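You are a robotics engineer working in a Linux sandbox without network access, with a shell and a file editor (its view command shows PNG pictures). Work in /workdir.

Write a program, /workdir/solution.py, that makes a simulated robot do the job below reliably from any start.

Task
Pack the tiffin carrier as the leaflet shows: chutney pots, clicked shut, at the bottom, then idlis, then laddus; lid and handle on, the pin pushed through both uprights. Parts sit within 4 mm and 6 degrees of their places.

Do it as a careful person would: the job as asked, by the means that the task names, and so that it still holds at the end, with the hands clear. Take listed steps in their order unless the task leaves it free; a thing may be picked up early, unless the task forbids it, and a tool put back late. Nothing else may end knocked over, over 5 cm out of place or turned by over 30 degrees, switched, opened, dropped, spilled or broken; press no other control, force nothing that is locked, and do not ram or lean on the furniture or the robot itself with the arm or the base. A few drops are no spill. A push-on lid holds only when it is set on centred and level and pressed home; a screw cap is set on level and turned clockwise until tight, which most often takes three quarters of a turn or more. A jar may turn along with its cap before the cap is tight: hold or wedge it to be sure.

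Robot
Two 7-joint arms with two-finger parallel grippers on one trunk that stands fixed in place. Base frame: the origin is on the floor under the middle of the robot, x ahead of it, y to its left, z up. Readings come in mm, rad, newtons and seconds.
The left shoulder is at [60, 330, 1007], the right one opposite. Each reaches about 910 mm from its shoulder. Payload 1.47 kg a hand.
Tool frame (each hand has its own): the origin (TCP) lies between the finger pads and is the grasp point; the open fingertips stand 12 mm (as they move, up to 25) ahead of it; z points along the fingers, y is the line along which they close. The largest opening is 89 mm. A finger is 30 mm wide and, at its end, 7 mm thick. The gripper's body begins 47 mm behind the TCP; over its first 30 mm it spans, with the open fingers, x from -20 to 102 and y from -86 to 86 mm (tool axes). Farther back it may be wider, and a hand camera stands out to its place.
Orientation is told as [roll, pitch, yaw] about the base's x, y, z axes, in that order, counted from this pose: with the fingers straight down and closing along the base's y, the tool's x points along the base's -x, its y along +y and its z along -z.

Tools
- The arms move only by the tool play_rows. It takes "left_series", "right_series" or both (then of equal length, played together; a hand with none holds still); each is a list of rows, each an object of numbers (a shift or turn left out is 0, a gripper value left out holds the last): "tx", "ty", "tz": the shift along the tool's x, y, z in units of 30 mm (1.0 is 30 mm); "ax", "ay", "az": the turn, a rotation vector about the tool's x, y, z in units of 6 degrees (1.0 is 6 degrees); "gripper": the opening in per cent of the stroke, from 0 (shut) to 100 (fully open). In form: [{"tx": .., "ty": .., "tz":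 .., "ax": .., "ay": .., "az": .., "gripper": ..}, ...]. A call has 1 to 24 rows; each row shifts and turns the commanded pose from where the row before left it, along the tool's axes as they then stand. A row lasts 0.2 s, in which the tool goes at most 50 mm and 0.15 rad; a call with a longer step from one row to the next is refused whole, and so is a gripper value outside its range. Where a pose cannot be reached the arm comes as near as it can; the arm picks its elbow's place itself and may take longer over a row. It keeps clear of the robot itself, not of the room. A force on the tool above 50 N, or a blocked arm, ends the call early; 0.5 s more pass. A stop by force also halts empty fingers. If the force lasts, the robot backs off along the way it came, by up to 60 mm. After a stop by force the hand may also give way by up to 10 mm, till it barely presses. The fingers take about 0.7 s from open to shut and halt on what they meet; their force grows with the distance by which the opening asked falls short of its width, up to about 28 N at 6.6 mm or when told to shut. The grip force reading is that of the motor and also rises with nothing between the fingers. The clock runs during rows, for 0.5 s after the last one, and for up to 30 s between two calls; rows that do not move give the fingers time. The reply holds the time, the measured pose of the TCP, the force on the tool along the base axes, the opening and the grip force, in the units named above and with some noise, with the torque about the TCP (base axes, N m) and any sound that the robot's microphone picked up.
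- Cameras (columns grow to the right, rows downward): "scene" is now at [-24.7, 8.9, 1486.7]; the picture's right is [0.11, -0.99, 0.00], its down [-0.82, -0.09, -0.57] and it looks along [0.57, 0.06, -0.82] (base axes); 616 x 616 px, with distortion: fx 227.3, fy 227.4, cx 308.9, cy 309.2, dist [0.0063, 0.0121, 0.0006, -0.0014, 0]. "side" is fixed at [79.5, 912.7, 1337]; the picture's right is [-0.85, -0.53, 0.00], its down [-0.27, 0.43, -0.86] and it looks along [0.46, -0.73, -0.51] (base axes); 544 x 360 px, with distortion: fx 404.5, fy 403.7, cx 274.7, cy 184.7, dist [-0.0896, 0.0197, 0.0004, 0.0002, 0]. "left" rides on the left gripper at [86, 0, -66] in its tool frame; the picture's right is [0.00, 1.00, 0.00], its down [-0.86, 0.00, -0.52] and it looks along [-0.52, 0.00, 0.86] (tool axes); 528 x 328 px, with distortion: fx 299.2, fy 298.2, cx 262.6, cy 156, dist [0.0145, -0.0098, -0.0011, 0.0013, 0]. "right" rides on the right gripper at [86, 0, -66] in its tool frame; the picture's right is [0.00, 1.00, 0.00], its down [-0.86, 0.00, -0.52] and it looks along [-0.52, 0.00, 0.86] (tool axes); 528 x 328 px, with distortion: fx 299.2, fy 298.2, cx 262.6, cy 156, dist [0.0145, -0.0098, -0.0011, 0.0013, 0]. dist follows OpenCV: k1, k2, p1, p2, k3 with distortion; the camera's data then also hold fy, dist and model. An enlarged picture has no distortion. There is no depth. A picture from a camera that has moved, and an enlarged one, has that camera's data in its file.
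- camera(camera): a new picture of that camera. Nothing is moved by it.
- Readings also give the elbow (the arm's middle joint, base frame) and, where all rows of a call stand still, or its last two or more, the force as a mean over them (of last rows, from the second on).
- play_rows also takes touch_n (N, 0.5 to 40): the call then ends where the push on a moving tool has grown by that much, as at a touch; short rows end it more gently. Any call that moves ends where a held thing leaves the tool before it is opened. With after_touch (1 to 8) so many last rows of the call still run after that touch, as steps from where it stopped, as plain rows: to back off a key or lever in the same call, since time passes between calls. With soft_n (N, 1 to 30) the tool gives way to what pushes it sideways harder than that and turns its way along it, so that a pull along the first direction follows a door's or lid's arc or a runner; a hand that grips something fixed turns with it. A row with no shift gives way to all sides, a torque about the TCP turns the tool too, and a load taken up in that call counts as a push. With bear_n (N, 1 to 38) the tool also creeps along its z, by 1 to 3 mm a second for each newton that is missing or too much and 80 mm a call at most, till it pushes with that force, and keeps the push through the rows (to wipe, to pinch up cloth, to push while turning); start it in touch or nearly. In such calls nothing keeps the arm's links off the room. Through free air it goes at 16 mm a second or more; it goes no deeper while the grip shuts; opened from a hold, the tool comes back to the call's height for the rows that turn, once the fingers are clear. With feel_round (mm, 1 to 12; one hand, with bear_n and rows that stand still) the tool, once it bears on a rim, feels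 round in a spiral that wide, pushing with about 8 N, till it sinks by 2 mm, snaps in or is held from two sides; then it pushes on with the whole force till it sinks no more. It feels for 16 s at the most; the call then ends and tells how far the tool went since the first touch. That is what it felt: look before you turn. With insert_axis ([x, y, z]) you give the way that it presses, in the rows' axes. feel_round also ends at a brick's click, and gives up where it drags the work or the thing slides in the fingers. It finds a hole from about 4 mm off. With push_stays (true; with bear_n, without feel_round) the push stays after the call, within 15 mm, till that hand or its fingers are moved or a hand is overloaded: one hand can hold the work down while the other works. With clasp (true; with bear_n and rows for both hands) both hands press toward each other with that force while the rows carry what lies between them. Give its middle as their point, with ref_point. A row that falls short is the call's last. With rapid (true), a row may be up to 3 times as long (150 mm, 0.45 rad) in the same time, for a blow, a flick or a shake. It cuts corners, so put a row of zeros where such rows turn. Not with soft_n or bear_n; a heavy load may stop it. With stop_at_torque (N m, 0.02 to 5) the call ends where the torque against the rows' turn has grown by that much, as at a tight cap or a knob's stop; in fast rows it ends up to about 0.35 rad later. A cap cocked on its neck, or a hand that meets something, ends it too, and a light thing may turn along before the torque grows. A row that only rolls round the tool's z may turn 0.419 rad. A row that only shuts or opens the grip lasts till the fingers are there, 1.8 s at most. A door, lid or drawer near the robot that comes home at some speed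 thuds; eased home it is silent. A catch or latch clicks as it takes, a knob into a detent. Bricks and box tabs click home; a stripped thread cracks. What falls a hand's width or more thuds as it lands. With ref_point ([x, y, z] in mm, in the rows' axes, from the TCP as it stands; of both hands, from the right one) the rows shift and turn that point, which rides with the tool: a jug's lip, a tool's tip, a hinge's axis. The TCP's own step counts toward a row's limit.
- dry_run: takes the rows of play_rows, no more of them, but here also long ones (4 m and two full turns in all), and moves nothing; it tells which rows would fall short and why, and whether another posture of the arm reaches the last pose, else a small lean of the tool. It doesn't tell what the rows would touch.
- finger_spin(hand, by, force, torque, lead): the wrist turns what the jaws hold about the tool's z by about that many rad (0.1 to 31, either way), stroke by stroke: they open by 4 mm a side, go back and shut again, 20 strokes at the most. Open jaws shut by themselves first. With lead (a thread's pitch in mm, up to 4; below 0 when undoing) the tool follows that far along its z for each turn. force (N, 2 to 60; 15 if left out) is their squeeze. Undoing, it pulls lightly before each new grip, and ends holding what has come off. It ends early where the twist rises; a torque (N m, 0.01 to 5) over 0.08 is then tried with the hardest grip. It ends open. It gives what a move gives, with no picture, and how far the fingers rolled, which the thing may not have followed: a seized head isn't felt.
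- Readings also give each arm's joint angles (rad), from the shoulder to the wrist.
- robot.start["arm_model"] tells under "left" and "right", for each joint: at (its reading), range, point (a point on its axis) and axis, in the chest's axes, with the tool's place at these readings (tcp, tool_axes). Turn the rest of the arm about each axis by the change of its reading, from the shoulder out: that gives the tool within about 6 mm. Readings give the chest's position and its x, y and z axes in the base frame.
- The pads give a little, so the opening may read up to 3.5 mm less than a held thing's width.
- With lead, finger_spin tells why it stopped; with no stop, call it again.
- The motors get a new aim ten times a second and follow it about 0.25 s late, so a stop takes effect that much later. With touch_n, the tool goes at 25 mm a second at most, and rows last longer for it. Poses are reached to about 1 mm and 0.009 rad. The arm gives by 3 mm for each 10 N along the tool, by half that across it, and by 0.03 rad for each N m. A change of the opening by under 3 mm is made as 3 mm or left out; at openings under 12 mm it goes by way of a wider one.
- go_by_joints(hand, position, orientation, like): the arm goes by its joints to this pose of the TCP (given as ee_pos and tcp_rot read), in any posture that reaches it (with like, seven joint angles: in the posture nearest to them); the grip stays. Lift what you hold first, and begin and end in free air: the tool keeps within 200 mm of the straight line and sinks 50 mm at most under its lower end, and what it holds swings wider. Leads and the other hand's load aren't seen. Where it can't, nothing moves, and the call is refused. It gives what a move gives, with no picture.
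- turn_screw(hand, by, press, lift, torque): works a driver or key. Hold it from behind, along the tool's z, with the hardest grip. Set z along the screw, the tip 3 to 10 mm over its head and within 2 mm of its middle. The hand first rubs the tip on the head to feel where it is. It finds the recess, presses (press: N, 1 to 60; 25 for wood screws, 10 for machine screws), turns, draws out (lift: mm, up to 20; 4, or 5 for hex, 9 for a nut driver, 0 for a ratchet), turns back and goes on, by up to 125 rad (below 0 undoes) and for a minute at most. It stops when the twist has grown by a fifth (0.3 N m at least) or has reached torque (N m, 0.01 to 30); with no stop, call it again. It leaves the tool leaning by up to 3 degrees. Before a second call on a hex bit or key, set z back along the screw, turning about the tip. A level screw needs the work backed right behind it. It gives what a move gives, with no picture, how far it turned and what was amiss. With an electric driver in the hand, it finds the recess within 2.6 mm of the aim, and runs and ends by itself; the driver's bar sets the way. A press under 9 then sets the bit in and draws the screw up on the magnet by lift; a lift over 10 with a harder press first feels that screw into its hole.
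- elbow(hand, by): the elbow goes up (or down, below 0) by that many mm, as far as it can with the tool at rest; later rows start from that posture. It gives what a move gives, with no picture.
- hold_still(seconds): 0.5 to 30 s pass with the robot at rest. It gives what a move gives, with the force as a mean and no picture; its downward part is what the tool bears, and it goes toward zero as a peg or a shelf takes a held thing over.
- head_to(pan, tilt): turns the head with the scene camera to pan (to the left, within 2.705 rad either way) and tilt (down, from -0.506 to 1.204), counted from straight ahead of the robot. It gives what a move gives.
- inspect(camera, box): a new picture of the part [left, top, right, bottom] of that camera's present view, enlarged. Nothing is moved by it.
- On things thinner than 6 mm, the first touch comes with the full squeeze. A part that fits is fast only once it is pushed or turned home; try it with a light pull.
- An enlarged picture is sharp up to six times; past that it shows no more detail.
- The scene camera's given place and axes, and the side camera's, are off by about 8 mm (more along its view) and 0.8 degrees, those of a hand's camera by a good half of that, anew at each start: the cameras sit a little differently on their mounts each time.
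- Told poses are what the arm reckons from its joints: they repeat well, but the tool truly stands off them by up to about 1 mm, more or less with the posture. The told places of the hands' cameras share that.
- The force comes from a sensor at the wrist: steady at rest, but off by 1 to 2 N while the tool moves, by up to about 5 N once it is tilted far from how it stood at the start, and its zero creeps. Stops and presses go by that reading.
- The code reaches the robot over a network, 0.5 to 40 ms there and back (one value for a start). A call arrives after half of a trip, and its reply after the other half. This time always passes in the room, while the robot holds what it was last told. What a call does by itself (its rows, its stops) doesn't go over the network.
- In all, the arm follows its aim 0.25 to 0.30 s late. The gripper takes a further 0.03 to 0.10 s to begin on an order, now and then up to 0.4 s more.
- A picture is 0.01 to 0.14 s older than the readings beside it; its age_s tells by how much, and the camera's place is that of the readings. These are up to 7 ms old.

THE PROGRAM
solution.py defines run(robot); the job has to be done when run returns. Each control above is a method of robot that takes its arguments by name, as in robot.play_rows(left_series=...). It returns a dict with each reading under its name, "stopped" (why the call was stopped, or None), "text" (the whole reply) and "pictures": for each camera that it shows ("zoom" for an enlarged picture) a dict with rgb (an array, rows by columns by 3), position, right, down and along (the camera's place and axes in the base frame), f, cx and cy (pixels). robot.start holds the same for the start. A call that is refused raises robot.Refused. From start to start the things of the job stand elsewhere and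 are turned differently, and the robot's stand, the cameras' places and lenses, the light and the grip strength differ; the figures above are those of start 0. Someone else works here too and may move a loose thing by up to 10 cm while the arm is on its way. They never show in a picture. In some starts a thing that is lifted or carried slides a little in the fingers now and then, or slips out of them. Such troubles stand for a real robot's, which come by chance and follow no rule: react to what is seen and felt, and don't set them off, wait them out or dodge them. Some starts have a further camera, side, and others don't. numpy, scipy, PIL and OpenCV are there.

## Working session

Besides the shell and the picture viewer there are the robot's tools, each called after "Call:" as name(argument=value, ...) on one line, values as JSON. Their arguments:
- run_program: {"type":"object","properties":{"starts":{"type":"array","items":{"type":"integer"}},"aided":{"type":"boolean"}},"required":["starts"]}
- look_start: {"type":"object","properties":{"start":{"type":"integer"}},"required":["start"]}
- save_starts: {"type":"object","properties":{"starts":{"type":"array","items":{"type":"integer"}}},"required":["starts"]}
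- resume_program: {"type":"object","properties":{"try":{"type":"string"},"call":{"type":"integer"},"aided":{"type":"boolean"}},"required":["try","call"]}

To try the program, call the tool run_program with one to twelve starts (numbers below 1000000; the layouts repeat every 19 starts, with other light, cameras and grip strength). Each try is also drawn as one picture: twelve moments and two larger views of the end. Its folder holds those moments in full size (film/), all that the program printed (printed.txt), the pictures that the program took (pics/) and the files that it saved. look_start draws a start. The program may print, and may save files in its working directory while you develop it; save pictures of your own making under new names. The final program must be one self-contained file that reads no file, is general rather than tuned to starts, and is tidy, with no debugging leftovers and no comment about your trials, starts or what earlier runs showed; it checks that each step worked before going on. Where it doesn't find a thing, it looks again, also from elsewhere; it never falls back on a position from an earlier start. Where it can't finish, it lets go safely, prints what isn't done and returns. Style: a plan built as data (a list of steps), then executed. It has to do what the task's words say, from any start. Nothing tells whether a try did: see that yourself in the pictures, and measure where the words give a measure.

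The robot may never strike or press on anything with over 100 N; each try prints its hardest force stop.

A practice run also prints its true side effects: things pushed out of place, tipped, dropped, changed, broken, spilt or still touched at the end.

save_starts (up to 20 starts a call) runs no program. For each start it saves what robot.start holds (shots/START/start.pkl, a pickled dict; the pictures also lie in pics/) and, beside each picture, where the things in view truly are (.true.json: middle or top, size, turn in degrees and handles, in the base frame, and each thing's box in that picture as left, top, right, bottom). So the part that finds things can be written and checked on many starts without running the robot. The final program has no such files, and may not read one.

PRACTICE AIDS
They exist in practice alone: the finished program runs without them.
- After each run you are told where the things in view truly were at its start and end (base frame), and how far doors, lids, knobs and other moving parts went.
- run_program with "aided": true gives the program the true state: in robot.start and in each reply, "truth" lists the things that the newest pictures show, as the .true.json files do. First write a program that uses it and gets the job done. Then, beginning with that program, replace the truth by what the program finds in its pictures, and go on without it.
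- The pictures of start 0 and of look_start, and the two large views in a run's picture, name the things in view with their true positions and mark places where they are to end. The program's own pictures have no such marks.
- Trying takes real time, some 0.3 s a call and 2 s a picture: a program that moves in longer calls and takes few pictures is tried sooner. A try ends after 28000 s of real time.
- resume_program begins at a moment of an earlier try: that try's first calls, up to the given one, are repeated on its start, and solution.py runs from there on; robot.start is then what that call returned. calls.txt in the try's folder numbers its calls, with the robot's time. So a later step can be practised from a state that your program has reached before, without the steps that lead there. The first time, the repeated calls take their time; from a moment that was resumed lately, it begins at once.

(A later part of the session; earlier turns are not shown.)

```bash
cd /workdir; cat src/d_scan.py; cat dev/harness.py
```

```text
# ---------------------------------------------------------------- finding things

@dataclass(eq=False)
class Thing:
    kind: str
    pose: Pose
    packed: bool = False                       # it is part of the carrier
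    checked: bool = False                      # it has been seen to sit in its place there
    shut: bool = False                         # a pot whose cap has clicked

    @property
    def solids(self):
        return [self.pose(cloud) for cloud in SOLIDS[self.kind]]

    @property
    def footprint(self):
        return cv2.convexHull(np.vstack(self.solids)[:, :2].astype(np.float32))

    def gap_to(self, place):
        """How far a place lies outside of the thing, seen from above."""
        return -cv2.pointPolygonTest(self.footprint, (float(place[0]), float(place[1])), True)


@dataclass(frozen=True)
class Sign:
    """The patch of colour that gives a kind of thing away."""
    colour: str
    half_size: tuple                           # a radius, or half a length and half a width
    height: float
    count: int = 1                             # how many such things there are
    yaws: tuple = (0,)                         # how the patch may be turned
    doubt: tuple = (8.0, 0.0)                  # how far off (mm, degrees) the patch may tell the pose
    origin: tuple = (0, 0, 0)                  # the thing's origin, from the table under the patch
    sure: float = 0.5                          # the share of its outline that has to lie on edges


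SIGNS = {
    "leaflet": Sign("pale", (16, LEAFLET[1]), 0, yaws=tuple(range(-30, 31, 3)), doubt=(10, 4), origin=(-16, 0, 0), sure=0.4),
    "tray": Sign("tray", TRAY[:2], TRAY[2], yaws=tuple(range(0, 180, 6)), doubt=(8, 4), sure=0.2),
    "tin": Sign("pale", (56,), TIN_HEIGHT, 3, doubt=(12, 90)),
    "lid": Sign("pale", (58,), 6, doubt=(12, 0), sure=0.55),
    "frame": Sign("pale", (60,), FRAME_FLOOR, doubt=(12, 90), sure=0.55),
    "cap": Sign("cap", (25,), 5, 3),
    "laddu": Sign("laddu", (19,), 21, 3, origin=(0, 0, TRAY_FLOOR)),
    "pot": Sign("pot", (20,), POT_HEIGHT, 3, doubt=(5, 0), sure=0.25),
    "idli": Sign("pale", (24,), 16, 3, origin=(0, 0, TRAY_FLOOR), sure=0.65),
    "handle": Sign("black", (30, 10), BAR_HEIGHT, yaws=tuple(range(0, 180, 10)), doubt=(21, 12), sure=0.45),
    "pin": Sign("black", (9,), 16, doubt=(9, 180), origin=(0, 0, 16), sure=0.5),
}


def colour_chart(views, chart, colour, z):
    """Where that colour lies at height z, and where any of the views sees."""
    seen = np.array([view.from_above(chart, z, view.clear) for view in views])
    found = np.array([view.from_above(chart, z, view.coloured(colour)) for view in views])
    return found.sum(0) / (seen.sum(0) + 1e-3) * seen.max(0), seen.max(0)


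def table_top(views, z):
    """The corners of the table's top, as far as the views show it."""
    chart = Chart([100, -900], [1000, 900], 4.0)
    green = (colour_chart(views, chart, "table", z)[0] > 0.5).astype(np.uint8)
    patches = cv2.findContours(cv2.morphologyEx(green, cv2.MORPH_OPEN, disc_kernel(2)),
                               cv2.RETR_EXTERNAL, cv2.CHAIN_APPROX_NONE)[0]
    if not patches:
        raise Trouble("the table is not in sight")
    hull = cv2.convexHull(max(patches, key=cv2.contourArea))
    return chart.place(hull[:, 0], z)


def patches(views, sign, top, most):
    """Poses over the table at which a patch of the sign's colour and shape shows, the best first."""
    chart, z = Chart(top.min(0) - 40, top.max(0) + 40, 2.0 if min(sign.half_size) < 15 else 3.0), top[0, 2]
    found, seen = colour_chart(views, chart, sign.colour, z + sign.height)
    ticks = chart.scale * np.arange(-(n := int(np.linalg.norm(sign.half_size) / chart.scale) + 5), n + 1)
    cells, scores = np.dstack(np.meshgrid(ticks, ticks)), []
    for yaw in sign.yaws:
        flat = np.abs(cells @ turned(yaw)[:2, :2])
        outside = (np.linalg.norm(flat, axis=-1, keepdims=True) if len(sign.half_size) == 1 else flat) - sign.half_size
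        inner, outer = (cv2.filter2D(found, -1, kernel) / np.maximum(cv2.filter2D(seen, -1, kernel), 0.6 * kernel.sum())
                        for kernel in (np.float32(outside.max(-1) < 0), np.float32(np.abs(outside.max(-1) - 7) < 5)))
        scores.append(inner - 0.7 * outer)
    over_table = cv2.fillConvexPoly(np.zeros(chart.shape, np.uint8), np.int32((top[:, :2] - chart.low) / chart.scale), 1)
    away_from_ends = cv2.erode(over_table, np.ones((1 + 2 * int(sign.height / chart.scale), 1)))
    best, poses = np.max(scores, 0) * away_from_ends, []
    while len(poses) < most and best.max() > 0.2:
        row, column = np.unravel_index(best.argmax(), best.shape)
        yaw = sign.yaws[np.argmax([score[row, column] for score in scores])]
        poses.append(standing(chart.place([column, row], z), yaw) * Pose(sign.origin))
        cv2.circle(best, (int(column), int(row)), int(1.3 * max(sign.half_size) / chart.scale), 0, -1)
    return poses


def best_view(views, points):
    return max(views, key=lambda view: view.shows(points).mean() / view.grain(points.mean(0)) ** 0.2)


def colour_share(views, kind, pose):
    """How much of the thing's telling patch has its colour, as far as it is in view."""
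    sign = SIGNS[kind]
    spots = pose(0.6 * square(1.0, 0.25) * [sign.half_size[0], sign.half_size[-1], 0] + sign.height * UP - sign.origin)
    coloured = sum(sample(view.coloured(sign.colour), view.pixels(spots)).sum() for view in views)
    return (coloured + 1) / (sum(view.shows(spots).sum() for view in views) + 1)


def centre(views, outline, pose, reach):
    """Fits a round outline that lies within reach of that pose, at its height; in doubt it has not moved."""
    view, step = best_view(views, pose(outline(1e4 * UP)[:, :3])), float(np.clip(reach / 5, 1.5, 3.0))
    shifts = square(reach, step)
    found = search(view, outline, [pose], shifts[np.linalg.norm(shifts, axis=1) < reach + 4.0], step)
    found = search(view, outline, [found], square(step, step / 3), step / 3)
    near, far = (fit(views, outline, start, UNTURNED, step / 1.5) for start in (pose, found))
    return near if near[1] > far[1] - 0.045 and near[2] > 0.5 * far[2] else far


def locate(views, kind, pose, reach, turn):
    """Measures a thing that lies within reach (mm) and turn (degrees) of that pose; also returns how sure that is."""
    outline, view = OUTLINES[kind], best_view(views, pose(np.vstack(SOLIDS[kind])[::10]))
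    step = float(np.clip(reach / 5, 1.5, 3.0))
    if kind in ROUND:
        pose, support, share = centre(views, outline, pose, reach)
    elif kind in TWO_PARTS:
        pose, support, _ = centre(views, TWO_PARTS[kind][0], pose, reach)
        if support < 0.4:
            return pose, 0.0
        pose, support, share = fit(views, outline, search(view, TWO_PARTS[kind][1], spun(pose, turn)), ON_TABLE, 1.5)
    else:
        pose, support, share = fit(views, outline, search(view, outline, spun(pose, turn), square(reach, step), step), ON_TABLE)
    return pose, support * min(1.0, 4 * share * len(views), 4 * colour_share(views, kind, pose))


def in_fingers(view, kind, pose, pivot):
    """Measures a held thing, which may have slid or have turned about the pivot's y; also returns how sure that is."""
    outline, freedom = OUTLINES[kind], np.array([3, 1, 3, 1, 8, 1]) * (1, 1, 1, kind == "tin", 1, kind not in ROUND)
    pitches = [pivot * Pose([0, 0, 0], turned(pitch=pitch)) * pivot.inverse() * pose for pitch in range(-24, 25, 4)]
    far = search(view, outline, pitches, square(9.0, 1.5, [pivot.R[:, 0], UP]))
    unmoved, near, far = (fit([view], outline, start, free, 1.5, 0.4, pivot) for start, free in (
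        (pose, freedom * (1, 1, 0, 1, kind not in SMALL, 1)), (pose, freedom), (far, freedom)))
    moved = far if far[1] > near[1] + 0.05 else near
    slight = (moved[0] * pose.inverse())(pivot.p)[2] > pivot.p[2] - 2.0 and moved[0].angle_to(pose) < 3.0
    found, support, _ = unmoved if slight or moved[1] < unmoved[1] + (0.06 if kind in SMALL else 0.15) else moved
    return found, support * min(1.0, 4 * colour_share([view], kind, found))


def scan(views, top, wanted, known=()):
    """The things that the views show over top, besides the known ones; wanted tells how many of each kind."""
    def vacant(pose):
        return all(other.gap_to(pose.p) > 0 for other in [*known, *things]
                   if other.kind != "tray" and (other.kind != "tin" or kind not in SMALL))

    things = []
    for kind, count in wanted.items():
        sign = SIGNS[kind]
        guesses = patches(views, sign, top, count + (5 if sign.colour in ("pale", "black") else 1)) if count else []
        found = [locate(views, kind, guess, *sign.doubt) for guess in guesses if vacant(guess)]
        for pose, sureness in sorted(found, key=lambda candidate: -candidate[1]):
            if sureness > sign.sure and count and vacant(pose):
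                things.append(Thing(kind, pose))
                count -= 1
                for view in views if kind == "leaflet" else ():
                    view.hide(things[-1].solids, 3.0)
    return things

# ======== development only ========
import re,pickle,time,sys,os,traceback
np.set_printoptions(precision=1,suppress=True,linewidth=200)
LOG=open('log.txt','w'); VIEWS=[]; STATE={}; KIN=[]
def log(*a): print(*a,file=LOG,flush=True)
def dump(name,v):
    pickle.dump(dict(rgb=v.rgb.astype(np.uint8),C=v.camera.p,R=v.camera.R,tC=v.told.p,tR=v.told.R,f=v.f,c=v.centre,tool=(v.tool.p,v.tool.R) if v.tool is not None else None,opening=v.opening,table=v.table,clear=v.clear,fits=getattr(v,'fits',{}),world=getattr(v,'world',None),truth=getattr(v,'truth',None),args=getattr(v,'args',None)),open(name+'.pkl','wb'))
def snap(job): return [(t.kind,t.pose.p.copy(),t.pose.R.copy(),t.packed) for t in job.world.things] if job.world else None
def flush():
    os.makedirs('v',exist_ok=True)
    for v in VIEWS: dump('v/%03d'%v.n,v)
    del VIEWS[:]; pickle.dump(dict(calls=KIN,start={k:v for k,v in STATE['job'].eyes.robot.start.items() if k!='pictures'}),open('kin.pkl','wb'))
class Spy:
    def __init__(s,r): s.r=r; s.start=r.start; s.Refused=r.Refused; s.n=0; s.truth=None; s.t=0
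    def __getattr__(s,name):
        def f(**k):
            s.n+=1; r=getattr(s.r,name)(**k); s.t=r.get('t',s.t)
            if 'truth' in r: s.truth=r['truth']
            t=[l[:75] for l in r['text'].split('\n') if not l.startswith(('left_','right_','chest','head','t:','left joints','right joints','hardest press','stops so far'))]
            t=[re.sub(r'\((left|right) hand\): |the force on the tool changed by as much.*','',l) for l in t]
            h='left' if 'left_series' in k or k.get('hand')=='left' else 'right' if 'right_series' in k or k.get('hand')=='right' else None
            o={a:b for a,b in k.items() if 'series' not in a}
            if h: KIN.append(dict(n=s.n,name=name,h=h,rows=k.get(h+'_series'),q=r[h+'_joint angles'],elbow=r[h+'_elbow'],p=r[h+'_ee_pos'],rot=r[h+'_tcp_rot'],stopped=r['stopped']))
            if h: log(s.n,name[:4],h[0],len(k.get(h+'_series',[])),o or '','t',r['t'],np.array(r[h+'_ee_pos']),np.degrees(r[h+'_tcp_rot'])[::-1],'F',np.array(r[h+'_force']),'w',r[h+'_width'],r[h+'_gripper_force'],'E%d,%d,%d'%tuple(r[h+'_elbow']),t or '')
            elif name=='hold_still': log(s.n,'hold',r['left_force'],r['left_gripper_force'],r['right_force'],r['right_gripper_force'],t or '')
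            elif name!='inspect': log(s.n,name,o)
            return r
        return f
_take=Eyes.take
def take(s,camera,box=None,**k):
    v=_take(s,camera,box,**k); v.n=s.robot.n; v.fits={}; v.truth=s.robot.truth; v.world=snap(STATE['job']); VIEWS.append(v); log(v.n,'PIC',camera); return v
Eyes.take=take
_bh=Eyes.by_hand
def bh(s,arm,*a,**k):
    v=_bh(s,arm,*a,**k); log(v.n,'PIC aim',v.tool.p-arm.aim.p); return v
Eyes.by_hand=bh
_fit=fit
def versus(p,name):
    T=STATE['job'].eyes.robot.truth
    if not T: return ''
    T=T['things'] if isinstance(T,dict) else T; q=p([74.5,0,0]) if name[:3] in('pin','sha') else p.p
    t=min(T,key=lambda t:np.linalg.norm(np.array([*t['centre'][:2],t['foot_top_z'][0]])-q)); e=q-[*t['centre'][:2],t['foot_top_z'][0]]
    return f"ERR {t['name'].split()[-1]} {e} {wrap(p.yaw-t['yaw'],180):.0f} tilt {t['tilt']}" if np.linalg.norm(e)<25 else ''
def fit(views,outline,pose,freedom,reach=2.5,leeway=0.6,pivot=None):
    p,su,sh=_fit(views,outline,pose,freedom,reach,leeway,pivot); name=getattr(outline,'__name__',None) or outline.func.__name__
    if not {'scan','in_fingers'}&{f.name for f in traceback.extract_stack(limit=6)}:
        log('    fit',name[:-8] or name,p.p,'yaw %.1f tilt %.1f'%(p.yaw,p.tilt),'d',p.p-pose.p,'sup %.2f share %.2f'%(su,sh),versus(p,name))
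        for v in views:
            if hasattr(v,'fits'): v.fits[name,sys._getframe(1).f_code.co_name]=p(outline(p.inverse()(v.camera.p))[:,:3])
    return p,su,sh
_if=in_fingers
def in_fingers(view,kind,pose,pivot):
    p,su=_if(view,kind,pose,pivot); view.fits[kind+'_held','']=p(OUTLINES[kind](p.inverse()(view.camera.p))[:,:3])
    view.args=dict(kind=kind,pose=(pose.p,pose.R),pivot=(pivot.p,pivot.R),out=(p.p,p.R))
    log('    held',kind,'moved',pivot.R.T@(p.p-pose.p),'turn',np.degrees(pivot.R.T@Rotation.from_matrix(p.R@pose.R.T).as_rotvec()),'sure %.2f'%su,versus(p,kind),'WAS',versus(pose,kind)[4:]); return p,su
_ck=Job._near_seat
def ck(s,step):
    r=_ck(s,step); thing=s.placed[step]
    T=s.eyes.robot.truth; w=s.world; seat=w.seat(step)
    msg=['  CHECK' if step is STATE['step'] else '  check',step.name,'seen',seat.inverse()(thing.pose.p)]
    if T:
        T=T['things'] if isinstance(T,dict) else T; F=[t for t in T if 'frame' in t['name']]; q=thing.pose([74.5,0,0]) if step.kind=='pin' else thing.pose.p
        at=lambda t:np.array([*t['centre'][:2],t['foot_top_z'][0]]); t=min(T,key=lambda t:np.linalg.norm(at(t)-q))
        if F:
            f=standing(at(F[0]),w.frame.pose.yaw+wrap(F[0]['yaw']-w.frame.pose.yaw,180)); msg+=['TRUE',(f*step.spot).inverse()(at(t)),'yaw %.1f'%wrap(t['yaw']-f.yaw,180),'tilt',t['tilt']]
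    log(*msg,'' if r else 'FAR'); return r
Job._near_seat=ck
_feel=Arm.feel
def feel(s,*a,**k):
    r=_feel(s,*a,**k); log('    short %.1f'%r); return r
Arm.feel=feel
_pm=plan_move
def plan_move(world,arms,thing,place,failed=()):
    t=time.process_time(); m=_pm(world,arms,thing,place,failed)
    log('  plan',thing.kind,thing.pose.p,m and (m.arm.side,tool_angles(thing.pose*m.grasp),tool_angles(place*m.spin*m.grasp),round(m.cost,1)),round(time.process_time()-t,1),'s'); return m
Plan=plan_move
_co=attempt
def attempt(job,step,after_trouble):
    STATE['job']=job; STATE['step']=step; r=job.eyes.robot; k=ALL.index(step); log('=====',k,step.name,'try',job.tries[step],'call',r.n,'t',r.t,'cpu',round(time.process_time()))
    if job.world and not job.tries[step]: pickle.dump(dict(things=snap(job),shut=[t.shut for t in job.world.things],placed={ALL.index(a):job.world.things.index(b) for a,b in job.placed.items()},top=job.world.top,mounting={k:(m.p,m.R) for k,m in job.eyes.mounting.items()},tint=job.eyes.tint,head=(job.eyes.head.p,job.eyes.head.R),lenses={k:{a:(np.zeros(np.shape(b),bool) if a=='rgb' else b) for a,b in l.items()} for k,l in job.eyes.lenses.items()},call=r.n,arms=[(a.shoulder,a.sense) for a in job.arms]),open('state%02d.pkl'%k,'wb'))
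    try: return _co(job,step,after_trouble)
    finally: flush()
ALL=list(PLAN); FAULTS=(Trouble,)
_ti=Trouble.__init__
def ti(s,*a): _ti(s,*a); log('!!! TROUBLE',*a)
Trouble.__init__=ti
_run=run
def run(robot):
    robot=Spy(robot)
    if not RESUME:
        if STOP: del PLAN[STOP:]
        return _run(robot)
    job=Job(robot); d=pickle.load(open(RESUME,'rb')); k=int(RESUME[-6:-4])
    job.world=World(d['top']); job.world.things=[Thing(a,Pose(p,R),b) for a,p,R,b in d['things']]
    job.eyes.mounting={c:Pose(*m) for c,m in d['mounting'].items()}; job.eyes.tint=d['tint']; job.eyes.head=Pose(*d['head']); job.eyes.lenses=d['lenses']
    for t,b in zip(job.world.things,d.get('shut') or [t.kind=='pot' and k>8 for t in job.world.things]): t.shut=b
    for t in job.world.things: t.checked=t.packed
    job.placed={ALL[a]:job.world.things[b] for a,b in d.get('placed',{}).items()}; job.done=set(ALL[:k])
    print([s.name for s in carry_out(job,PLAN[:STOP or None])])
```

```bash
cd /workdir; cat src/b_shapes.py
```

```text
# ---------------------------------------------------------------- the parts

TIN_OUTER, TIN_INNER, TIN_HEIGHT, TIN_FLOOR, TIN_PITCH = 58.5, 55.7, 48.0, 4.0, 44.0
FRAME_DISC, FRAME_FLOOR, FRAME_HEIGHT = 60.0, 4.0, 180.0
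UPRIGHT, UPRIGHT_THICKNESS, HOLE_HEIGHT = 62.0, 3.0, 162.5
POT_RADIUS, POT_HEIGHT, CAP_RADIUS, CAP_HEIGHT = 22.0, 30.0, 24.85, 9.0
LID_RADIUS, KNOB_RADIUS, LID_HEIGHT = 58.7, 24.0, 19.0
BAR_HEIGHT, BAR_RADIUS = 50.0, 9.2
PIN_KNOB, PIN_TIP = 12.0, 162.0                # along the pin from the middle of its knob
LADDU_RADIUS, LADDU_HEIGHT = 19.0, 35.0
TRAY, TRAY_FLOOR, WALL_HEIGHT = np.array([121.0, 76.0, 12.0]), 4.0, 420.0
LEAFLET = np.array([150.0, 211.0, 260.0])      # how far it leans back, half its width, its height


def stroke(*corners, weight=1.0, spacing=1.5):
    """Outline samples along straight lines; each row is a point, a direction and a weight."""
    corners = np.array(corners, float)
    lines = np.diff(corners, axis=0)
    lengths = np.linalg.norm(lines, axis=1)
    counts = np.maximum(np.round(lengths / spacing), 1).astype(int)
    line = np.repeat(np.arange(len(lines)), counts)
    share = (np.arange(len(line)) - (np.cumsum(counts) - counts)[line] + 0.5) / counts[line]
    return np.column_stack([corners[line] + share[:, None] * lines[line], unit(lines)[line], weight * (lengths / counts)[line]])


def circle(radius, z, spacing=2.0):
    angles = np.linspace(0, 2 * np.pi, max(12, int(2 * np.pi * radius / spacing)), endpoint=False)
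    return np.column_stack([radius * np.cos(angles), radius * np.sin(angles), np.full_like(angles, z)])


def ring(radius, z, weight=1.0):
    points = circle(radius, z)
    return np.column_stack([points, np.cross(UP, points) / radius, np.full(len(points), 2.0 * weight)])


def facing(samples, eye, sign=1):
    """The samples on that side of a round thing which faces the eye (or, with sign -1, faces away)."""
    flat = samples[:, :2]
    return samples[sign * np.sum(flat * (eye[:2] - flat), 1) > 0]


def beside_drum(samples, eye, radius, top):
    """The samples that an upright drum about the origin does not hide."""
    points = samples[:, :3]
    way = (eye - points)[:, :2] * np.clip((top - points[:, 2:]) / np.maximum(eye[2] - points[:, 2:], 1e-3), 0, 1)
    along = np.clip(-np.sum(points[:, :2] * way, 1) / (np.sum(way ** 2, 1) + 1e-9), 0, 1)
    return samples[(np.linalg.norm(points[:, :2] + along[:, None] * way, axis=1) > radius) | (points[:, 2] > top)]


def through_mouth(samples, eye, radius, top):
    """The samples that are seen through the round mouth of a vessel."""
    points = samples[:, :3]
    crossing = points + (eye - points) * (top - points[:, 2:]) / (eye[2] - points[:, 2:])
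    return samples[np.linalg.norm(crossing[:, :2], axis=1) < radius]


def contour(cloud, eye, weight=1.0):
    """The silhouette of a convex solid."""
    ahead = unit(cloud.mean(0) - eye)
    right = unit(np.cross(ahead, np.eye(3)[np.abs(ahead).argmin()]))
    rays = cloud - eye
    flat = 1e3 * np.column_stack([rays @ right, rays @ np.cross(ahead, right)]) / (rays @ ahead)[:, None]
    order = cv2.convexHull(flat.astype(np.float32), returnPoints=False).ravel()
    return stroke(*cloud[np.append(order, order[0])], weight=weight)


def slab(corners, thickness, eye, weight=1.0):
    """The visible edges of a convex plate; thickness is the vector from one face to the other."""
    front, thickness = np.array(corners, float), np.array(thickness, float)
    edges = np.roll(front, -1, 0) - front
    outward = np.cross(edges, thickness)
    outward *= np.sign(np.sum(outward * (front - front.mean(0)), 1))[:, None]
    side_seen = np.sum(outward * (eye - front), 1) > 0
    rows = []
    for face, normal in ((front, -thickness), (front + thickness, thickness)):
        face_seen = normal @ (eye - face[0]) > 0
        rows += [stroke(a, a + edge, weight=weight) for a, edge, seen in zip(face, edges, side_seen) if seen or face_seen]
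    return np.vstack(rows + [stroke(a, a + thickness, weight=weight)
                             for a, seen in zip(front, side_seen | np.roll(side_seen, 1)) if seen])


def drum(radius, bottom, top, spacing=4.0):
    """Points on the wall of an upright drum."""
    return np.vstack([circle(radius, z, spacing) for z in np.linspace(bottom, top, int((top - bottom) / spacing) + 2)])


def roller(radius, first, last, z=0.0):
    """Points on the wall of a drum that lies along x."""
    return drum(radius, first, last, 2.5)[:, ::-1] + z * UP


def block(low, high, spacing=4.0):
    """Points that fill a box."""
    axes = [np.linspace(a, b, int(abs(b - a) / spacing) + 2) for a, b in zip(low, high)]
    return np.stack(np.meshgrid(*axes), -1).reshape(-1, 3)


def bun(radius, height, fullness):
    """Points on a round piece of food."""
    levels = [circle(1.0, np.sin(a), 0.17) * [np.cos(a) ** fullness, np.cos(a) ** fullness, 1]
              for a in np.linspace(-1.5, 1.5, 19)]
    return np.vstack(levels) * [radius, radius, height / 2] + height / 2 * UP


def lathe(*profile):
    """Points on a round thing whose profile runs through these radii and heights."""
    corners = np.array(profile, float)
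    between = np.vstack([corners, (corners[1:] + corners[:-1]) / 2])
    return np.vstack([circle(radius, z, 3.0) for radius, z in between])


def rounded_rectangle(half_x, half_y, radius, z):
    angles = np.radians(np.arange(7.5, 360, 15))
    arcs = np.column_stack([np.cos(angles), np.sin(angles)])
    flat = np.sign(arcs) * [half_x - radius, half_y - radius] + radius * arcs
    return np.column_stack([flat, np.full(len(flat), z)])


def rim_outline(eye):
    return np.vstack([ring(TIN_OUTER - 0.3, TIN_HEIGHT), facing(ring(TIN_INNER - 0.2, TIN_HEIGHT, 0.7), eye),
                      facing(ring(TIN_INNER - 0.2, TIN_HEIGHT - 0.9, 0.7), eye, -1)])


def lug_outline(eye):
    plates = [slab([[sx * 58.5, y, 24], [sx * 67, y, 24], [sx * 67, y, 40], [sx * 58.5, y, 40]], [0, 1.6, 0], eye)
              for sx in (-1, 1) for y in (-11.0, 9.4)]
    samples = beside_drum(np.vstack(plates), eye, TIN_OUTER, TIN_HEIGHT)
    return samples[(samples[:, 2] > 39.9) | (np.abs(samples[:, 0]) > 66.9)]


def tin_outline(eye):
    floor = through_mouth(np.vstack([ring(53.0, 3.6, 0.5), ring(TIN_INNER, 6.0, 0.5)]), eye, TIN_INNER, TIN_HEIGHT)
    return np.vstack([rim_outline(eye), floor, facing(ring(57.0, 6.2, 0.7), eye), lug_outline(eye)])


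def upright_outline(eye, above=FRAME_FLOOR, crest=2.0):
    """The frame's two uprights, from that height up; crest is the weight of their flat tops."""
    profile = [(-8, above), (8, above), (8, 173), (3, FRAME_HEIGHT), (-3, FRAME_HEIGHT), (-8, 173)]
    samples = np.vstack([slab([[x - UPRIGHT_THICKNESS / 2, y, z] for y, z in profile], [UPRIGHT_THICKNESS, 0, 0], eye)
                         for x in (-UPRIGHT, UPRIGHT)])
    samples[:, 6] *= np.select([samples[:, 2] > FRAME_HEIGHT - 0.1, samples[:, 2] > 172.0], [crest, 2.0], 0.35)
    return samples[samples[:, 2] > above + 0.1]


def disc_outline(_eye):
    return ring(FRAME_DISC, FRAME_FLOOR)


def frame_outline(eye):
    return np.vstack([disc_outline(eye), upright_outline(eye)])


def pot_outline(eye):
    wall = contour(SOLIDS["pot"][0], eye)
    wall[wall[:, 2] < POT_HEIGHT - 0.1, 6] *= 0.5
    chutney = through_mouth(ring(20.3, 24.7, 0.7), eye, POT_RADIUS - 1.0, POT_HEIGHT)
    return np.vstack([wall, facing(ring(POT_RADIUS - 1.0, POT_HEIGHT), eye), chutney])


def cap_outline(eye):
    return np.vstack([contour(SOLIDS["cap"][0], eye), facing(ring(CAP_RADIUS, CAP_HEIGHT - 1.0, 0.3), eye),
                      ring(20.0, CAP_HEIGHT, 0.4)])


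def lid_outline(eye):
    edge = beside_drum(ring(LID_RADIUS, 6.0), eye, KNOB_RADIUS, LID_HEIGHT)
    return np.vstack([edge, ring(KNOB_RADIUS - 1.1, LID_HEIGHT), facing(ring(KNOB_RADIUS, 10.0, 0.5), eye)])


def plate_outline(_eye):
    """The top of the handle's plate with its two slots."""
    def oblong(x0, x1, y, weight):
        return stroke(*[[x, side * y, 3.0] for x, side in ((x0, -1), (x1, -1), (x1, 1), (x0, 1), (x0, -1))], weight=weight)

    return np.vstack([oblong(-69, 69, 15, 1.0), oblong(59.4, 64.6, 9, 1.5), oblong(-64.6, -59.4, 9, 1.5)])


def handle_outline(eye):
    return np.vstack([plate_outline(eye), contour(SOLIDS["handle"][1], eye)])


def shaft_outline(eye):
    samples = contour(SOLIDS["pin"][1], eye)
    return samples[samples[:, 0] > PIN_KNOB + 4]


def pin_outline(eye):
    return np.vstack([contour(SOLIDS["pin"][0], eye, 2.0), shaft_outline(eye)])


def tray_outline(_eye):
    corners = rounded_rectangle(*TRAY[:2], 18.0, TRAY[2])
    return stroke(*corners, corners[0], spacing=3.0)


def leaflet_outline(_eye):
    back, side, top = LEAFLET
    return stroke([back / 3, -side, top / 3], [0, -side, 0], [0, side, 0], [back / 3, side, top / 3], spacing=4.0)


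def silhouette(kind):
    return lambda eye: contour(SOLIDS[kind][0], eye)


SOLIDS = {
    "frame": [drum(FRAME_DISC, 0, FRAME_FLOOR)]
    + [block([x - 1.5, -8, 0], [x + 1.5, 8, FRAME_HEIGHT]) for x in (-UPRIGHT, UPRIGHT)],
    "tin": [np.vstack([drum(TIN_OUTER, 0, TIN_HEIGHT), *(circle(TIN_INNER, z, 1.3) for z in np.arange(8, TIN_HEIGHT + 1, 4))])]
    + [block([x, -11, 24], [x + 8, 11, 40]) for x in (-67, 59)],
    "pot": [np.vstack([drum(POT_RADIUS, 24, POT_HEIGHT, 2.0), drum(POT_RADIUS, 3.5, 20), circle(18.5, 0)])],
    "cap": [drum(CAP_RADIUS, 0, CAP_HEIGHT - 1.0, 2.0)],
    "idli": [lathe((16.6, 0), (23.4, 6.5), (23.6, 14), (21.5, 17.7), (11.2, 22.9))],
    "laddu": [bun(LADDU_RADIUS, LADDU_HEIGHT, 0.76)],
    "lid": [np.vstack([drum(LID_RADIUS, 0, 6), circle(42, 9, 5)]), drum(KNOB_RADIUS, 10, LID_HEIGHT)],
    "handle": [block([-69, -15, 0], [69, 15, 3]), roller(BAR_RADIUS, -30, 30, BAR_HEIGHT)]
    + [block([x - 2, -12, 3], [x + 2, 12, BAR_HEIGHT]) for x in (-44, 44)],
    "pin": [roller(7.6, -PIN_KNOB, PIN_KNOB),
            np.vstack([roller(2.3, PIN_KNOB, PIN_TIP - 4), roller(0.6, PIN_TIP - 0.1, PIN_TIP)])],
    "tray": [tray_outline(None)[:, :3]],
    "wall": [block([-400, 0, 0], [400, 0, WALL_HEIGHT], 12.0)],
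    "leaflet": [block([0, -1, 0], [1, 1, 0], 0.04) @ [LEAFLET * [1, 0, 1], LEAFLET * [0, 1, 0], [0, 0, 0]]],
}
OUTLINES = {
    "frame": frame_outline, "tin": tin_outline, "pot": pot_outline, "cap": cap_outline,
    "idli": silhouette("idli"), "laddu": silhouette("laddu"), "lid": lid_outline, "handle": handle_outline,
    "pin": pin_outline, "tray": tray_outline, "leaflet": leaflet_outline,
}
TWO_PARTS = {"tin": (rim_outline, lug_outline), "frame": (disc_outline, upright_outline)}
FOOD = ("idli", "laddu")
SMALL = ("pot", "cap", *FOOD)
ROUND = (*SMALL, "lid")


def finger_boxes(opening):
    """The moving parts of the gripper in the tool frame, each as its lowest and highest corner."""
    half, tip = opening / 2, tip_ahead(opening)
    parts = [(15.5, half, half + 6.7, tip - 40, tip), (8, half, half + 14, tip - 40, tip - 7),
             (14, half - 4, half + 17, tip - 56, tip - 38), (10, half, half + 28, tip - 66, tip - 52),
             (6, half, half + 46, tip - 84, tip - 62)]
    return np.array([[[-x, min(side * y0, side * y1), z0], [x, max(side * y0, side * y1), z1]]
                     for x, y0, y1, z0, z1 in parts for side in (-1, 1)])


BODY_BOXES = np.array([                        # the rest of the hand: body, flange, camera, its stalk, cable box
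    [[-24, -52, -70], [29.5, 52, -49]], [[-27, -50, -90], [31, 50, -70]], [[-32, -48, -115], [33.5, 48, -90]],
    [[-38, -46, -290], [38, 46, -115]], [[72, -15, -104], [110, 15, -65]], [[33, -12, -130], [85, 12, -88]],
    [[-59, -16, -120], [-33, 16, -83]]])


def finger_outline(opening):
    """The silhouette of the two fingertips, as their own camera sees it."""
    half, tip = opening / 2, tip_ahead(opening)

    def plate(half_x, radius, end, y0, y1):
        flat = rounded_rectangle(half_x, 30.0, radius, 0.0)
        return np.vstack([np.column_stack([flat[:, 0], np.full(len(flat), y), flat[:, 1] + end - 30]) for y in (y0, y1)])

    def outline(eye):
        rows = []
        for side in (-1, 1):
            rubber = contour(plate(15.0, 3.0, tip - 1, side * half, side * (half + 1.5)), eye)
            metal = contour(plate(16.0, 4.0, tip, side * (half + 1.5), side * (half + 6.5)), eye)
            rows.append(rubber[(np.abs(rubber[:, 1]) < half + 0.1) & (rubber[:, 2] > tip - 25)])
            rows.append(metal[(np.abs(metal[:, 1]) > half + 1.6) & (metal[:, 2] > tip - 14)])
        return np.vstack(rows)

    return outline
```

```bash
cd /workdir; cat src/c_sight.py
```

```text
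# ---------------------------------------------------------------- pictures

def sample(image, spots):
    """The image's values at these pixels, interpolated; 0 outside of it."""
    flat = np.asarray(spots, np.float32).reshape(-1, 2)
    rows = -(-len(flat) // 1024)
    padded = np.resize(flat, (rows, 1024, 2))
    values = cv2.remap(image, padded[..., 0], padded[..., 1], cv2.INTER_LINEAR)
    return values.reshape(rows * 1024, -1)[:len(flat)].reshape(spots.shape[:-1] + image.shape[2:])


def edge_tensor(rgb, sigma, by_hue):
    """Per pixel, how the colour changes along x, along both and along y, in units of the picture's grain."""
    smooth = cv2.GaussianBlur(np.log(rgb + 12.0), (0, 0), sigma)
    if by_hue:
        smooth = 3.0 * smooth - 2.7 * smooth.mean(-1, keepdims=True)
    dx, dy = cv2.Sobel(smooth, -1, 1, 0), cv2.Sobel(smooth, -1, 0, 1)
    tensor = np.dstack([(a * b).sum(-1) for a, b in ((dx, dx), (dx, dy), (dy, dy))])
    energy = (tensor[..., 0] + tensor[..., 2])[rgb.max(-1) > 0]
    return tensor / np.float32(max(np.median(energy), 0.004 / sigma ** 2))


def chroma(rgb):
    """Logarithms of red against green, of blue against green, and of green."""
    light = np.log(cv2.GaussianBlur(rgb, (0, 0), 1.0) + 4.0)
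    return np.dstack([light[..., 0] - light[..., 1], light[..., 2] - light[..., 1], light[..., 1]])


def table_colour(pictures):
    """The commonest greenish colour in these pictures: the table's, as their camera shows it."""
    colours = np.vstack([chroma(rgb)[::3, ::3].reshape(-1, 3) for rgb in pictures])
    colours = colours[(colours[:, 0] < -0.02) & (np.abs(colours[:, 1] + 0.2) < 0.3) & (colours[:, 2] > 3.3)]
    counts, *edges = np.histogram2d(colours[:, 0], colours[:, 1], 100, [[-0.8, 0.2]] * 2)
    peak = np.unravel_index(cv2.GaussianBlur(counts, (0, 0), 2.0).argmax(), counts.shape)
    middle = [edge[index] for edge, index in zip(edges, peak)]
    return np.median(colours[np.linalg.norm(colours[:, :2] - middle, axis=1) < 0.08], 0)


COLOURS = {                                    # tests on the chroma, counted from the table's
    "table": lambda r, b, g: (np.abs(r) < 0.095) & (np.abs(b) < 0.13) & (g > -1.2),
    "cap": lambda r, b, g: (r > 0.75) & (b > -0.2),
    "laddu": lambda r, b, g: (r > 0.36) & (b < -0.4),
    "pot": lambda r, b, g: (r < 0.07) & (b + r < -0.17) & (b < -0.1),
    "tray": lambda r, b, g: (b > 0.25) & (b - r > 0.25),
    "pale": lambda r, b, g: (np.abs(r - 0.24) < 0.15) & (np.abs(b - 0.1) < 0.2) & (g > -0.6),
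    "black": lambda r, b, g: ((np.abs(r - 0.2) < 0.15) & (np.abs(b - 0.14) < 0.18)) * np.clip(-2.0 * g, 0, 1),
}


class View:
    """An undistorted picture with its camera's pose (x right, y down, z along)."""

    def __init__(self, picture, mounting=None, table=None):
        u, _, v = np.linalg.svd(np.array([picture["right"], picture["down"], picture["along"]], float).T)
        self.told = Pose(picture["position"], u @ v)
        self.camera = self.told * mounting if mounting else self.told
        self.f, self.centre = picture["f"], np.array([picture["cx"], picture["cy"]])
        self.rgb = np.asarray(picture["rgb"], np.float32)
        self.table, self.tool, self.opening = table, None, None
        self.clear = np.zeros(self.rgb.shape[:2], np.uint8)
        self.clear[3:-3, 3:-3] = 1
        self.tensors, self.by_hue = {}, False  # by hue, shading counts for little

    def pixels(self, points):
        local = (np.asarray(points, float) - self.camera.p) @ self.camera.R
        return self.centre + self.f * local[..., :2] / np.maximum(local[..., 2:], 1.0)

    def grain(self, place):
        """How many mm a pixel covers at that place."""
        return max((place - self.camera.p) @ self.camera.R[:, 2], 30.0) / self.f

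    def on_plane(self, pixels, z):
        """Where the rays through these pixels meet the level plane at height z."""
        flat = (np.asarray(pixels, float) - self.centre) / self.f
        rays = np.concatenate([flat, np.ones_like(flat[..., :1])], -1) @ self.camera.R.T
        return self.camera.p + rays * (z - self.camera.p[2]) / rays[..., 2:]

    def from_above(self, chart, z, image=None):
        """The picture redrawn on a chart, true for what lies at height z; black where unseen."""
        image = self.rgb if image is None else image.astype(np.float32)
        fineness = chart.scale / self.grain(chart.place(np.array(chart.shape[::-1]) / 2, z))
        image = cv2.GaussianBlur(image, (0, 0), 0.4 * fineness) if fineness > 1.3 else image
        return sample(image, self.pixels(chart.grid(z)))

    def tints(self):
        """The chroma counted from the table's, and the brightness from that of the table nearby."""
        r, b, g = np.moveaxis(chroma(self.rgb) - self.table, -1, 0)
        bare = np.float32(COLOURS["table"](r, b, g))
        light, share = (cv2.blur(cv2.blur(layer, (91, 91)), (61, 61)) for layer in (g * bare, bare))
        return r, b, g - light / (share + 0.005)

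    def coloured(self, name):
        return np.float32(COLOURS[name](*self.tints)) * self.clear

    def hide(self, solids, margin=1.0):
        """Leaves out what these convex solids cover, and a margin round them."""
        for cloud in solids:
            hull = cv2.convexHull(np.clip(self.pixels(cloud), -5000, 5000).astype(np.int32))
            cv2.fillConvexPoly(self.clear, hull, 0)
            cv2.polylines(self.clear, [hull], True, 0, 1 + int(2 * margin / self.grain(cloud.mean(0))))

    def without(self, solids, margin=1.0):
        """A copy of the view in which these solids are left out."""
        twin = copy.copy(self)
        twin.clear = self.clear.copy()
        twin.hide(solids, margin)
        return twin

    def confine(self, cloud):
        """Leaves out all that lies round these points."""
        hull = cv2.convexHull(np.clip(self.pixels(cloud), -5000, 5000).astype(np.int32))
        self.clear &= cv2.fillConvexPoly(np.zeros_like(self.clear), hull, 1)

    def shows(self, points):
        return sample(self.clear, self.pixels(points)) > 0

    def contrast(self, spots, normals, sigma):
        """How strongly an edge runs through these pixels, across these directions."""
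        if (key := (sigma, self.by_hue)) not in self.tensors:
            self.tensors[key] = edge_tensor(self.rgb, *key)
        xx, xy, yy = np.moveaxis(sample(self.tensors[key], spots), -1, 0)
        across = np.maximum(xx * normals[..., 0] ** 2 + 2 * xy * normals.prod(-1) + yy * normals[..., 1] ** 2, 0)
        along = np.maximum(xx + yy - across, 0)
        return np.maximum(np.sqrt(across) - 0.8 * np.sqrt(along), 0)

    def trace(self, points, directions):
        """Pixels of outline samples, and the unit normals there."""
        spots = self.pixels(points)
        ahead = self.pixels(points + 0.05 * directions) - spots + 1e-9
        return spots, unit(ahead[..., ::-1] * [1, -1])


class Chart:
    """A grid over the table: columns run along x, rows along y."""

    def __init__(self, low, high, scale):
        self.low, self.scale = np.array(low[:2], float), scale
        self.shape = tuple(np.ceil((np.array(high[:2]) - self.low) / scale).astype(int)[::-1])

    @staticmethod
    def around(place, radius, scale):
        return Chart(np.array(place[:2]) - radius, np.array(place[:2]) + radius, scale)

    def place(self, cell, z):
        flat = self.low + self.scale * np.asarray(cell, float)
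        return np.concatenate([flat, np.full_like(flat[..., :1], z)], -1)

    def grid(self, z):
        return self.place(np.dstack(np.meshgrid(np.arange(self.shape[1]), np.arange(self.shape[0]))), z)


def disc_kernel(radius):
    size = 2 * int(round(radius)) + 1
    return cv2.getStructuringElement(cv2.MORPH_ELLIPSE, (size, size))


# ---------------------------------------------------------------- fitting outlines

ON_TABLE = (20, 20, 0, 0, 0, 10)               # how freely a fit may shift (mm) and turn (degrees)
UNTURNED = (20, 20, 0, 0, 0, 0)


def search(view, outline, poses, shifts=((0, 0, 0),), step=1.5):
    """Of these poses, each shifted in all these ways, the one at which an outline lies on the most edges."""
    sigma = min((1.0, 1.6, 2.5, 4.0, 6.5), key=lambda s: abs(s - 0.55 * step / view.grain(poses[0].p)))
    shifts, best = np.array(shifts, float), (-1.0, poses[0])
    for start in poses:
        samples = outline(start.inverse()(view.camera.p))
        samples = samples[::1 + len(samples) // 200]
        points = start(samples[:, :3])
        spots = view.pixels(points + shifts[:, None])
        normals = view.trace(points, samples[:, 3:6] @ start.R.T)[1]
        found = np.where(sample(view.clear, spots) > 0, np.tanh(view.contrast(spots, normals, sigma) / 3.0), 0.15)
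        scores = found @ samples[:, 6] / (samples[:, 6].sum() + 1e-6)
        if scores.max() > best[0]:
            best = (scores.max(), start.shifted(shifts[scores.argmax()]))
    return best[1]


def spun(pose, turn, step=2.0):
    """The pose turned about its own z, by up to that much either way."""
    return [Pose(pose.p, pose.R @ turned(yaw)) for yaw in step * np.arange(-(turn // step), turn // step + 1)]


def square(reach, step, axes=((1, 0, 0), (0, 1, 0))):
    """Shifts that cover a square, or as many dimensions as there are axes."""
    ticks = step * np.arange(-round(reach / step), round(reach / step) + 1)
    return np.array(list(itertools.product(ticks, repeat=len(axes)))) @ np.array(axes, float)


def nearest_edges(view, samples, pose, reach):
    """For each outline sample: its pixel, its normal, how far off the edge lies, and how clear that edge is."""
    spots, normals = view.trace(pose(samples[:, :3]), samples[:, 3:6] @ pose.R.T)
    offsets = np.arange(-np.ceil(reach) - 0.5, np.ceil(reach) + 0.6, 0.5)
    profile = view.contrast(spots[:, None] + offsets[:, None] * normals[:, None], normals[:, None], 1.0)
    before, here, after = profile[:, :-2], profile[:, 1:-1], profile[:, 2:]
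    peaks = np.where((here > before) & (here >= after), np.tanh(here / 3.0) ** 2, 0.0)
    pick = (np.arange(len(spots)), (peaks * (1 + 0.1 * np.log1p(here)) / (1 + (offsets[1:-1] / reach) ** 2 * 2)).argmax(1))
    fine = 0.25 * (before[pick] - after[pick]) / np.minimum(before[pick] - 2 * here[pick] + after[pick], -1e-6)
    return spots, normals, offsets[1:-1][pick[1]] + np.clip(fine, -0.25, 0.25), peaks[pick]


def fit(views, outline, pose, freedom, reach=2.5, leeway=0.6, pivot=None):
    """Draws an outline onto the nearest edges in these views. Freedom is told in the axes of the pivot, or the pose.

    Returns the pose, the share of the outline in view that lies on edges, and the share that is in view.
    """
    free, pivot = np.flatnonzero(freedom), pivot or pose
    from_pivot = pivot.inverse() * pose
    spread, values = np.array(freedom, float)[free], np.zeros(len(free))

    def moved(change):
        full = np.zeros(6)
        full[free] = change
        return pivot * Pose(full[:3], Rotation.from_rotvec(full[3:], degrees=True).as_matrix()) * from_pivot

    for span in (reach, reach, reach / 2, leeway, leeway, leeway):
        now, tally = moved(values), np.zeros(3)
        probes = [moved(values + 0.05 * axis) for axis in np.eye(len(free))]
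        normal_matrix, pull = np.diag(spread ** -2.0), -values / spread ** 2
        for view in views:
            samples = outline(now.inverse()(view.camera.p))
            tally[2] += samples[:, 6].sum()
            samples = samples[view.shows(now(samples[:, :3]))]
            if len(samples) == 0:
                continue
            grain = view.grain(now(samples[:, :3]).mean(0))
            width = max(span / grain, 1.0)
            spots, normals, offsets, clarity = nearest_edges(view, samples, now, 1.5 * width)
            slopes = np.column_stack([np.sum((view.pixels(p(samples[:, :3])) - spots) * normals, 1) / 0.05 for p in probes])
            weights = samples[:, 6] * clarity / (1 + (1.5 * offsets / width) ** 2) * grain ** 2 / 1.5
            normal_matrix += slopes.T @ (weights[:, None] * slopes)
            pull += slopes.T @ (weights * offsets)
            tally[:2] += [samples[:, 6] @ (clarity * (np.abs(offsets) <= max(width, 1.4))), samples[:, 6].sum()]
        values = values + np.linalg.solve(normal_matrix, pull)
    return moved(values), tally[0] / (tally[1] + 1e-6), tally[1] / (tally[2] + 1e-6)


# ---------------------------------------------------------------- calibration

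def speckle(view, chart, z):
    """The table's fine texture from above, and where it is seen."""
    seen = (view.from_above(chart, z, view.coloured("table")) > 0.5).astype(np.uint8)
    seen = cv2.erode(cv2.morphologyEx(seen, cv2.MORPH_CLOSE, disc_kernel(1)), disc_kernel(3)).astype(np.float32)
    light = np.log(view.from_above(chart, z).sum(-1) + 3.0) * seen

    def mean(sigma):
        return cv2.GaussianBlur(light, (0, 0), sigma) / (cv2.GaussianBlur(seen, (0, 0), sigma) + 1e-3)

    return np.clip(mean(0.9) - mean(4.0), -0.05, 0.05) * seen, seen


def same_spots(first, second, reach, half=22):
    """Pairs of chart cells at which two speckle images show the same patch."""
    pairs, edge = [], half + reach
    for row, column in itertools.product(*(range(edge, n - edge, 32) for n in first[0].shape)):
        patch = np.s_[row - half:row + half + 1, column - half:column + half + 1]
        if min(first[1][patch].mean(), second[1][patch].mean()) < 0.9:
            continue
        surround = second[0][row - edge:row + edge + 1, column - edge:column + edge + 1]
        match = cv2.matchTemplate(surround, first[0][patch], cv2.TM_CCOEFF_NORMED)
        _, best, _, (u, v) = cv2.minMaxLoc(match)
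        if best > 0.35 and 0 < min(u, v) and max(u, v) < 2 * reach:
            below = np.array([match[v, u - 1], match[v - 1, u]])
            above = np.array([match[v, u + 1], match[v + 1, u]])
            peak = np.array([u, v]) + 0.5 * (below - above) / (below - 2 * best + above)
            pairs.append([[column, row], peak - reach + [column, row]])
    return np.array(pairs, float).reshape(-1, 2, 2)


def fingertips_seen(view, first_time):
    """The point between the fingertips, in the axes of the camera that shows them."""
    outline, pose = finger_outline(view.opening), view.tool
    if first_time:
        pose = search(view, outline, [pose], square(15, 1.5, view.camera.R.T * [[1], [1], [2]]))
    pose, support, _ = fit([view], outline, pose, (20, 20, 20, 0, 0, 0), reach=1.5, leeway=0.3)
    if support < 0.5:
        raise Trouble("a hand camera does not show its fingers clearly")
    return view.camera.inverse()(pose([0, 0, tip_ahead(view.opening)]))


def align(pairs, target, apply, guess, spread, reach, radius=260.0):
    """Finds the values for which the pairs of views agree on the table round target.

    apply(values) sets the views' cameras accordingly and returns the table's height.
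    """
    def misfit(values):
        z = apply(values)
        gaps = [(a.on_plane(here, z) - b.on_plane(there, z))[:, :2].ravel() for a, b, here, there in links]
        return np.concatenate(gaps + [values / spread])

    chart, height, links = Chart.around(target, radius, 1.15), apply(guess), []
    textures = {view: speckle(view, chart, height) for view in set(itertools.chain(*pairs))}
    for a, b in pairs:
        spots = chart.place(same_spots(textures[a], textures[b], reach), height)
        if len(spots) > 3:
            links.append((a, b, a.pixels(spots[:, 0]), b.pixels(spots[:, 1])))
    if len(links) < 4:
        raise Trouble("too little of the table was seen to calibrate a camera")
    for scale in (6.0, 2.0, 0.7):
        guess = least_squares(misfit, guess, loss="cauchy", f_scale=scale).x
    if np.median(np.abs(misfit(guess))) > 1.0:
        raise Trouble("the views of the table do not agree")
    return guess


def calibrate_hand(views, fingers, target):
    """How a hand camera sits on its mount, and the table's height.

    The view of the fingers fixes the camera's place; views of one spot from several sides fix its turn.
    """
    def apply(values):
        turn = Rotation.from_rotvec(values[:3] / 300.0).as_matrix()
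        for view in [*views, fingers]:
            view.camera = view.told * Pose(truly - turn @ seen, turn)
        return target[2] + values[3]

    truly, found = fingers.told.inverse()(fingers.tool([0, 0, tip_ahead(fingers.opening)])), np.zeros(4)
    for reach in (20, 4):
        seen = fingertips_seen(fingers, first_time=reach > 4)
        found = align(list(itertools.combinations(views, 2)), target, apply, found, 10.0, reach)
        height = apply(found)
    return fingers.told.inverse() * fingers.camera, height


def calibrate_head(tiles, views, target):
    """How the head camera sits on its mount, from what it shares with calibrated views."""
    def apply(values):
        for tile in tiles:
            tile.camera = tile.told * Pose(values[:3], Rotation.from_rotvec(values[3:] / 600.0).as_matrix())
        return target[2]

    found = np.zeros(6)
    for reach in (36, 4):
        found = align(list(itertools.product(tiles, views)), target, apply, found, 8.0, reach, 520.0)
    apply(found)
    return tiles[0].told.inverse() * tiles[0].camera
```

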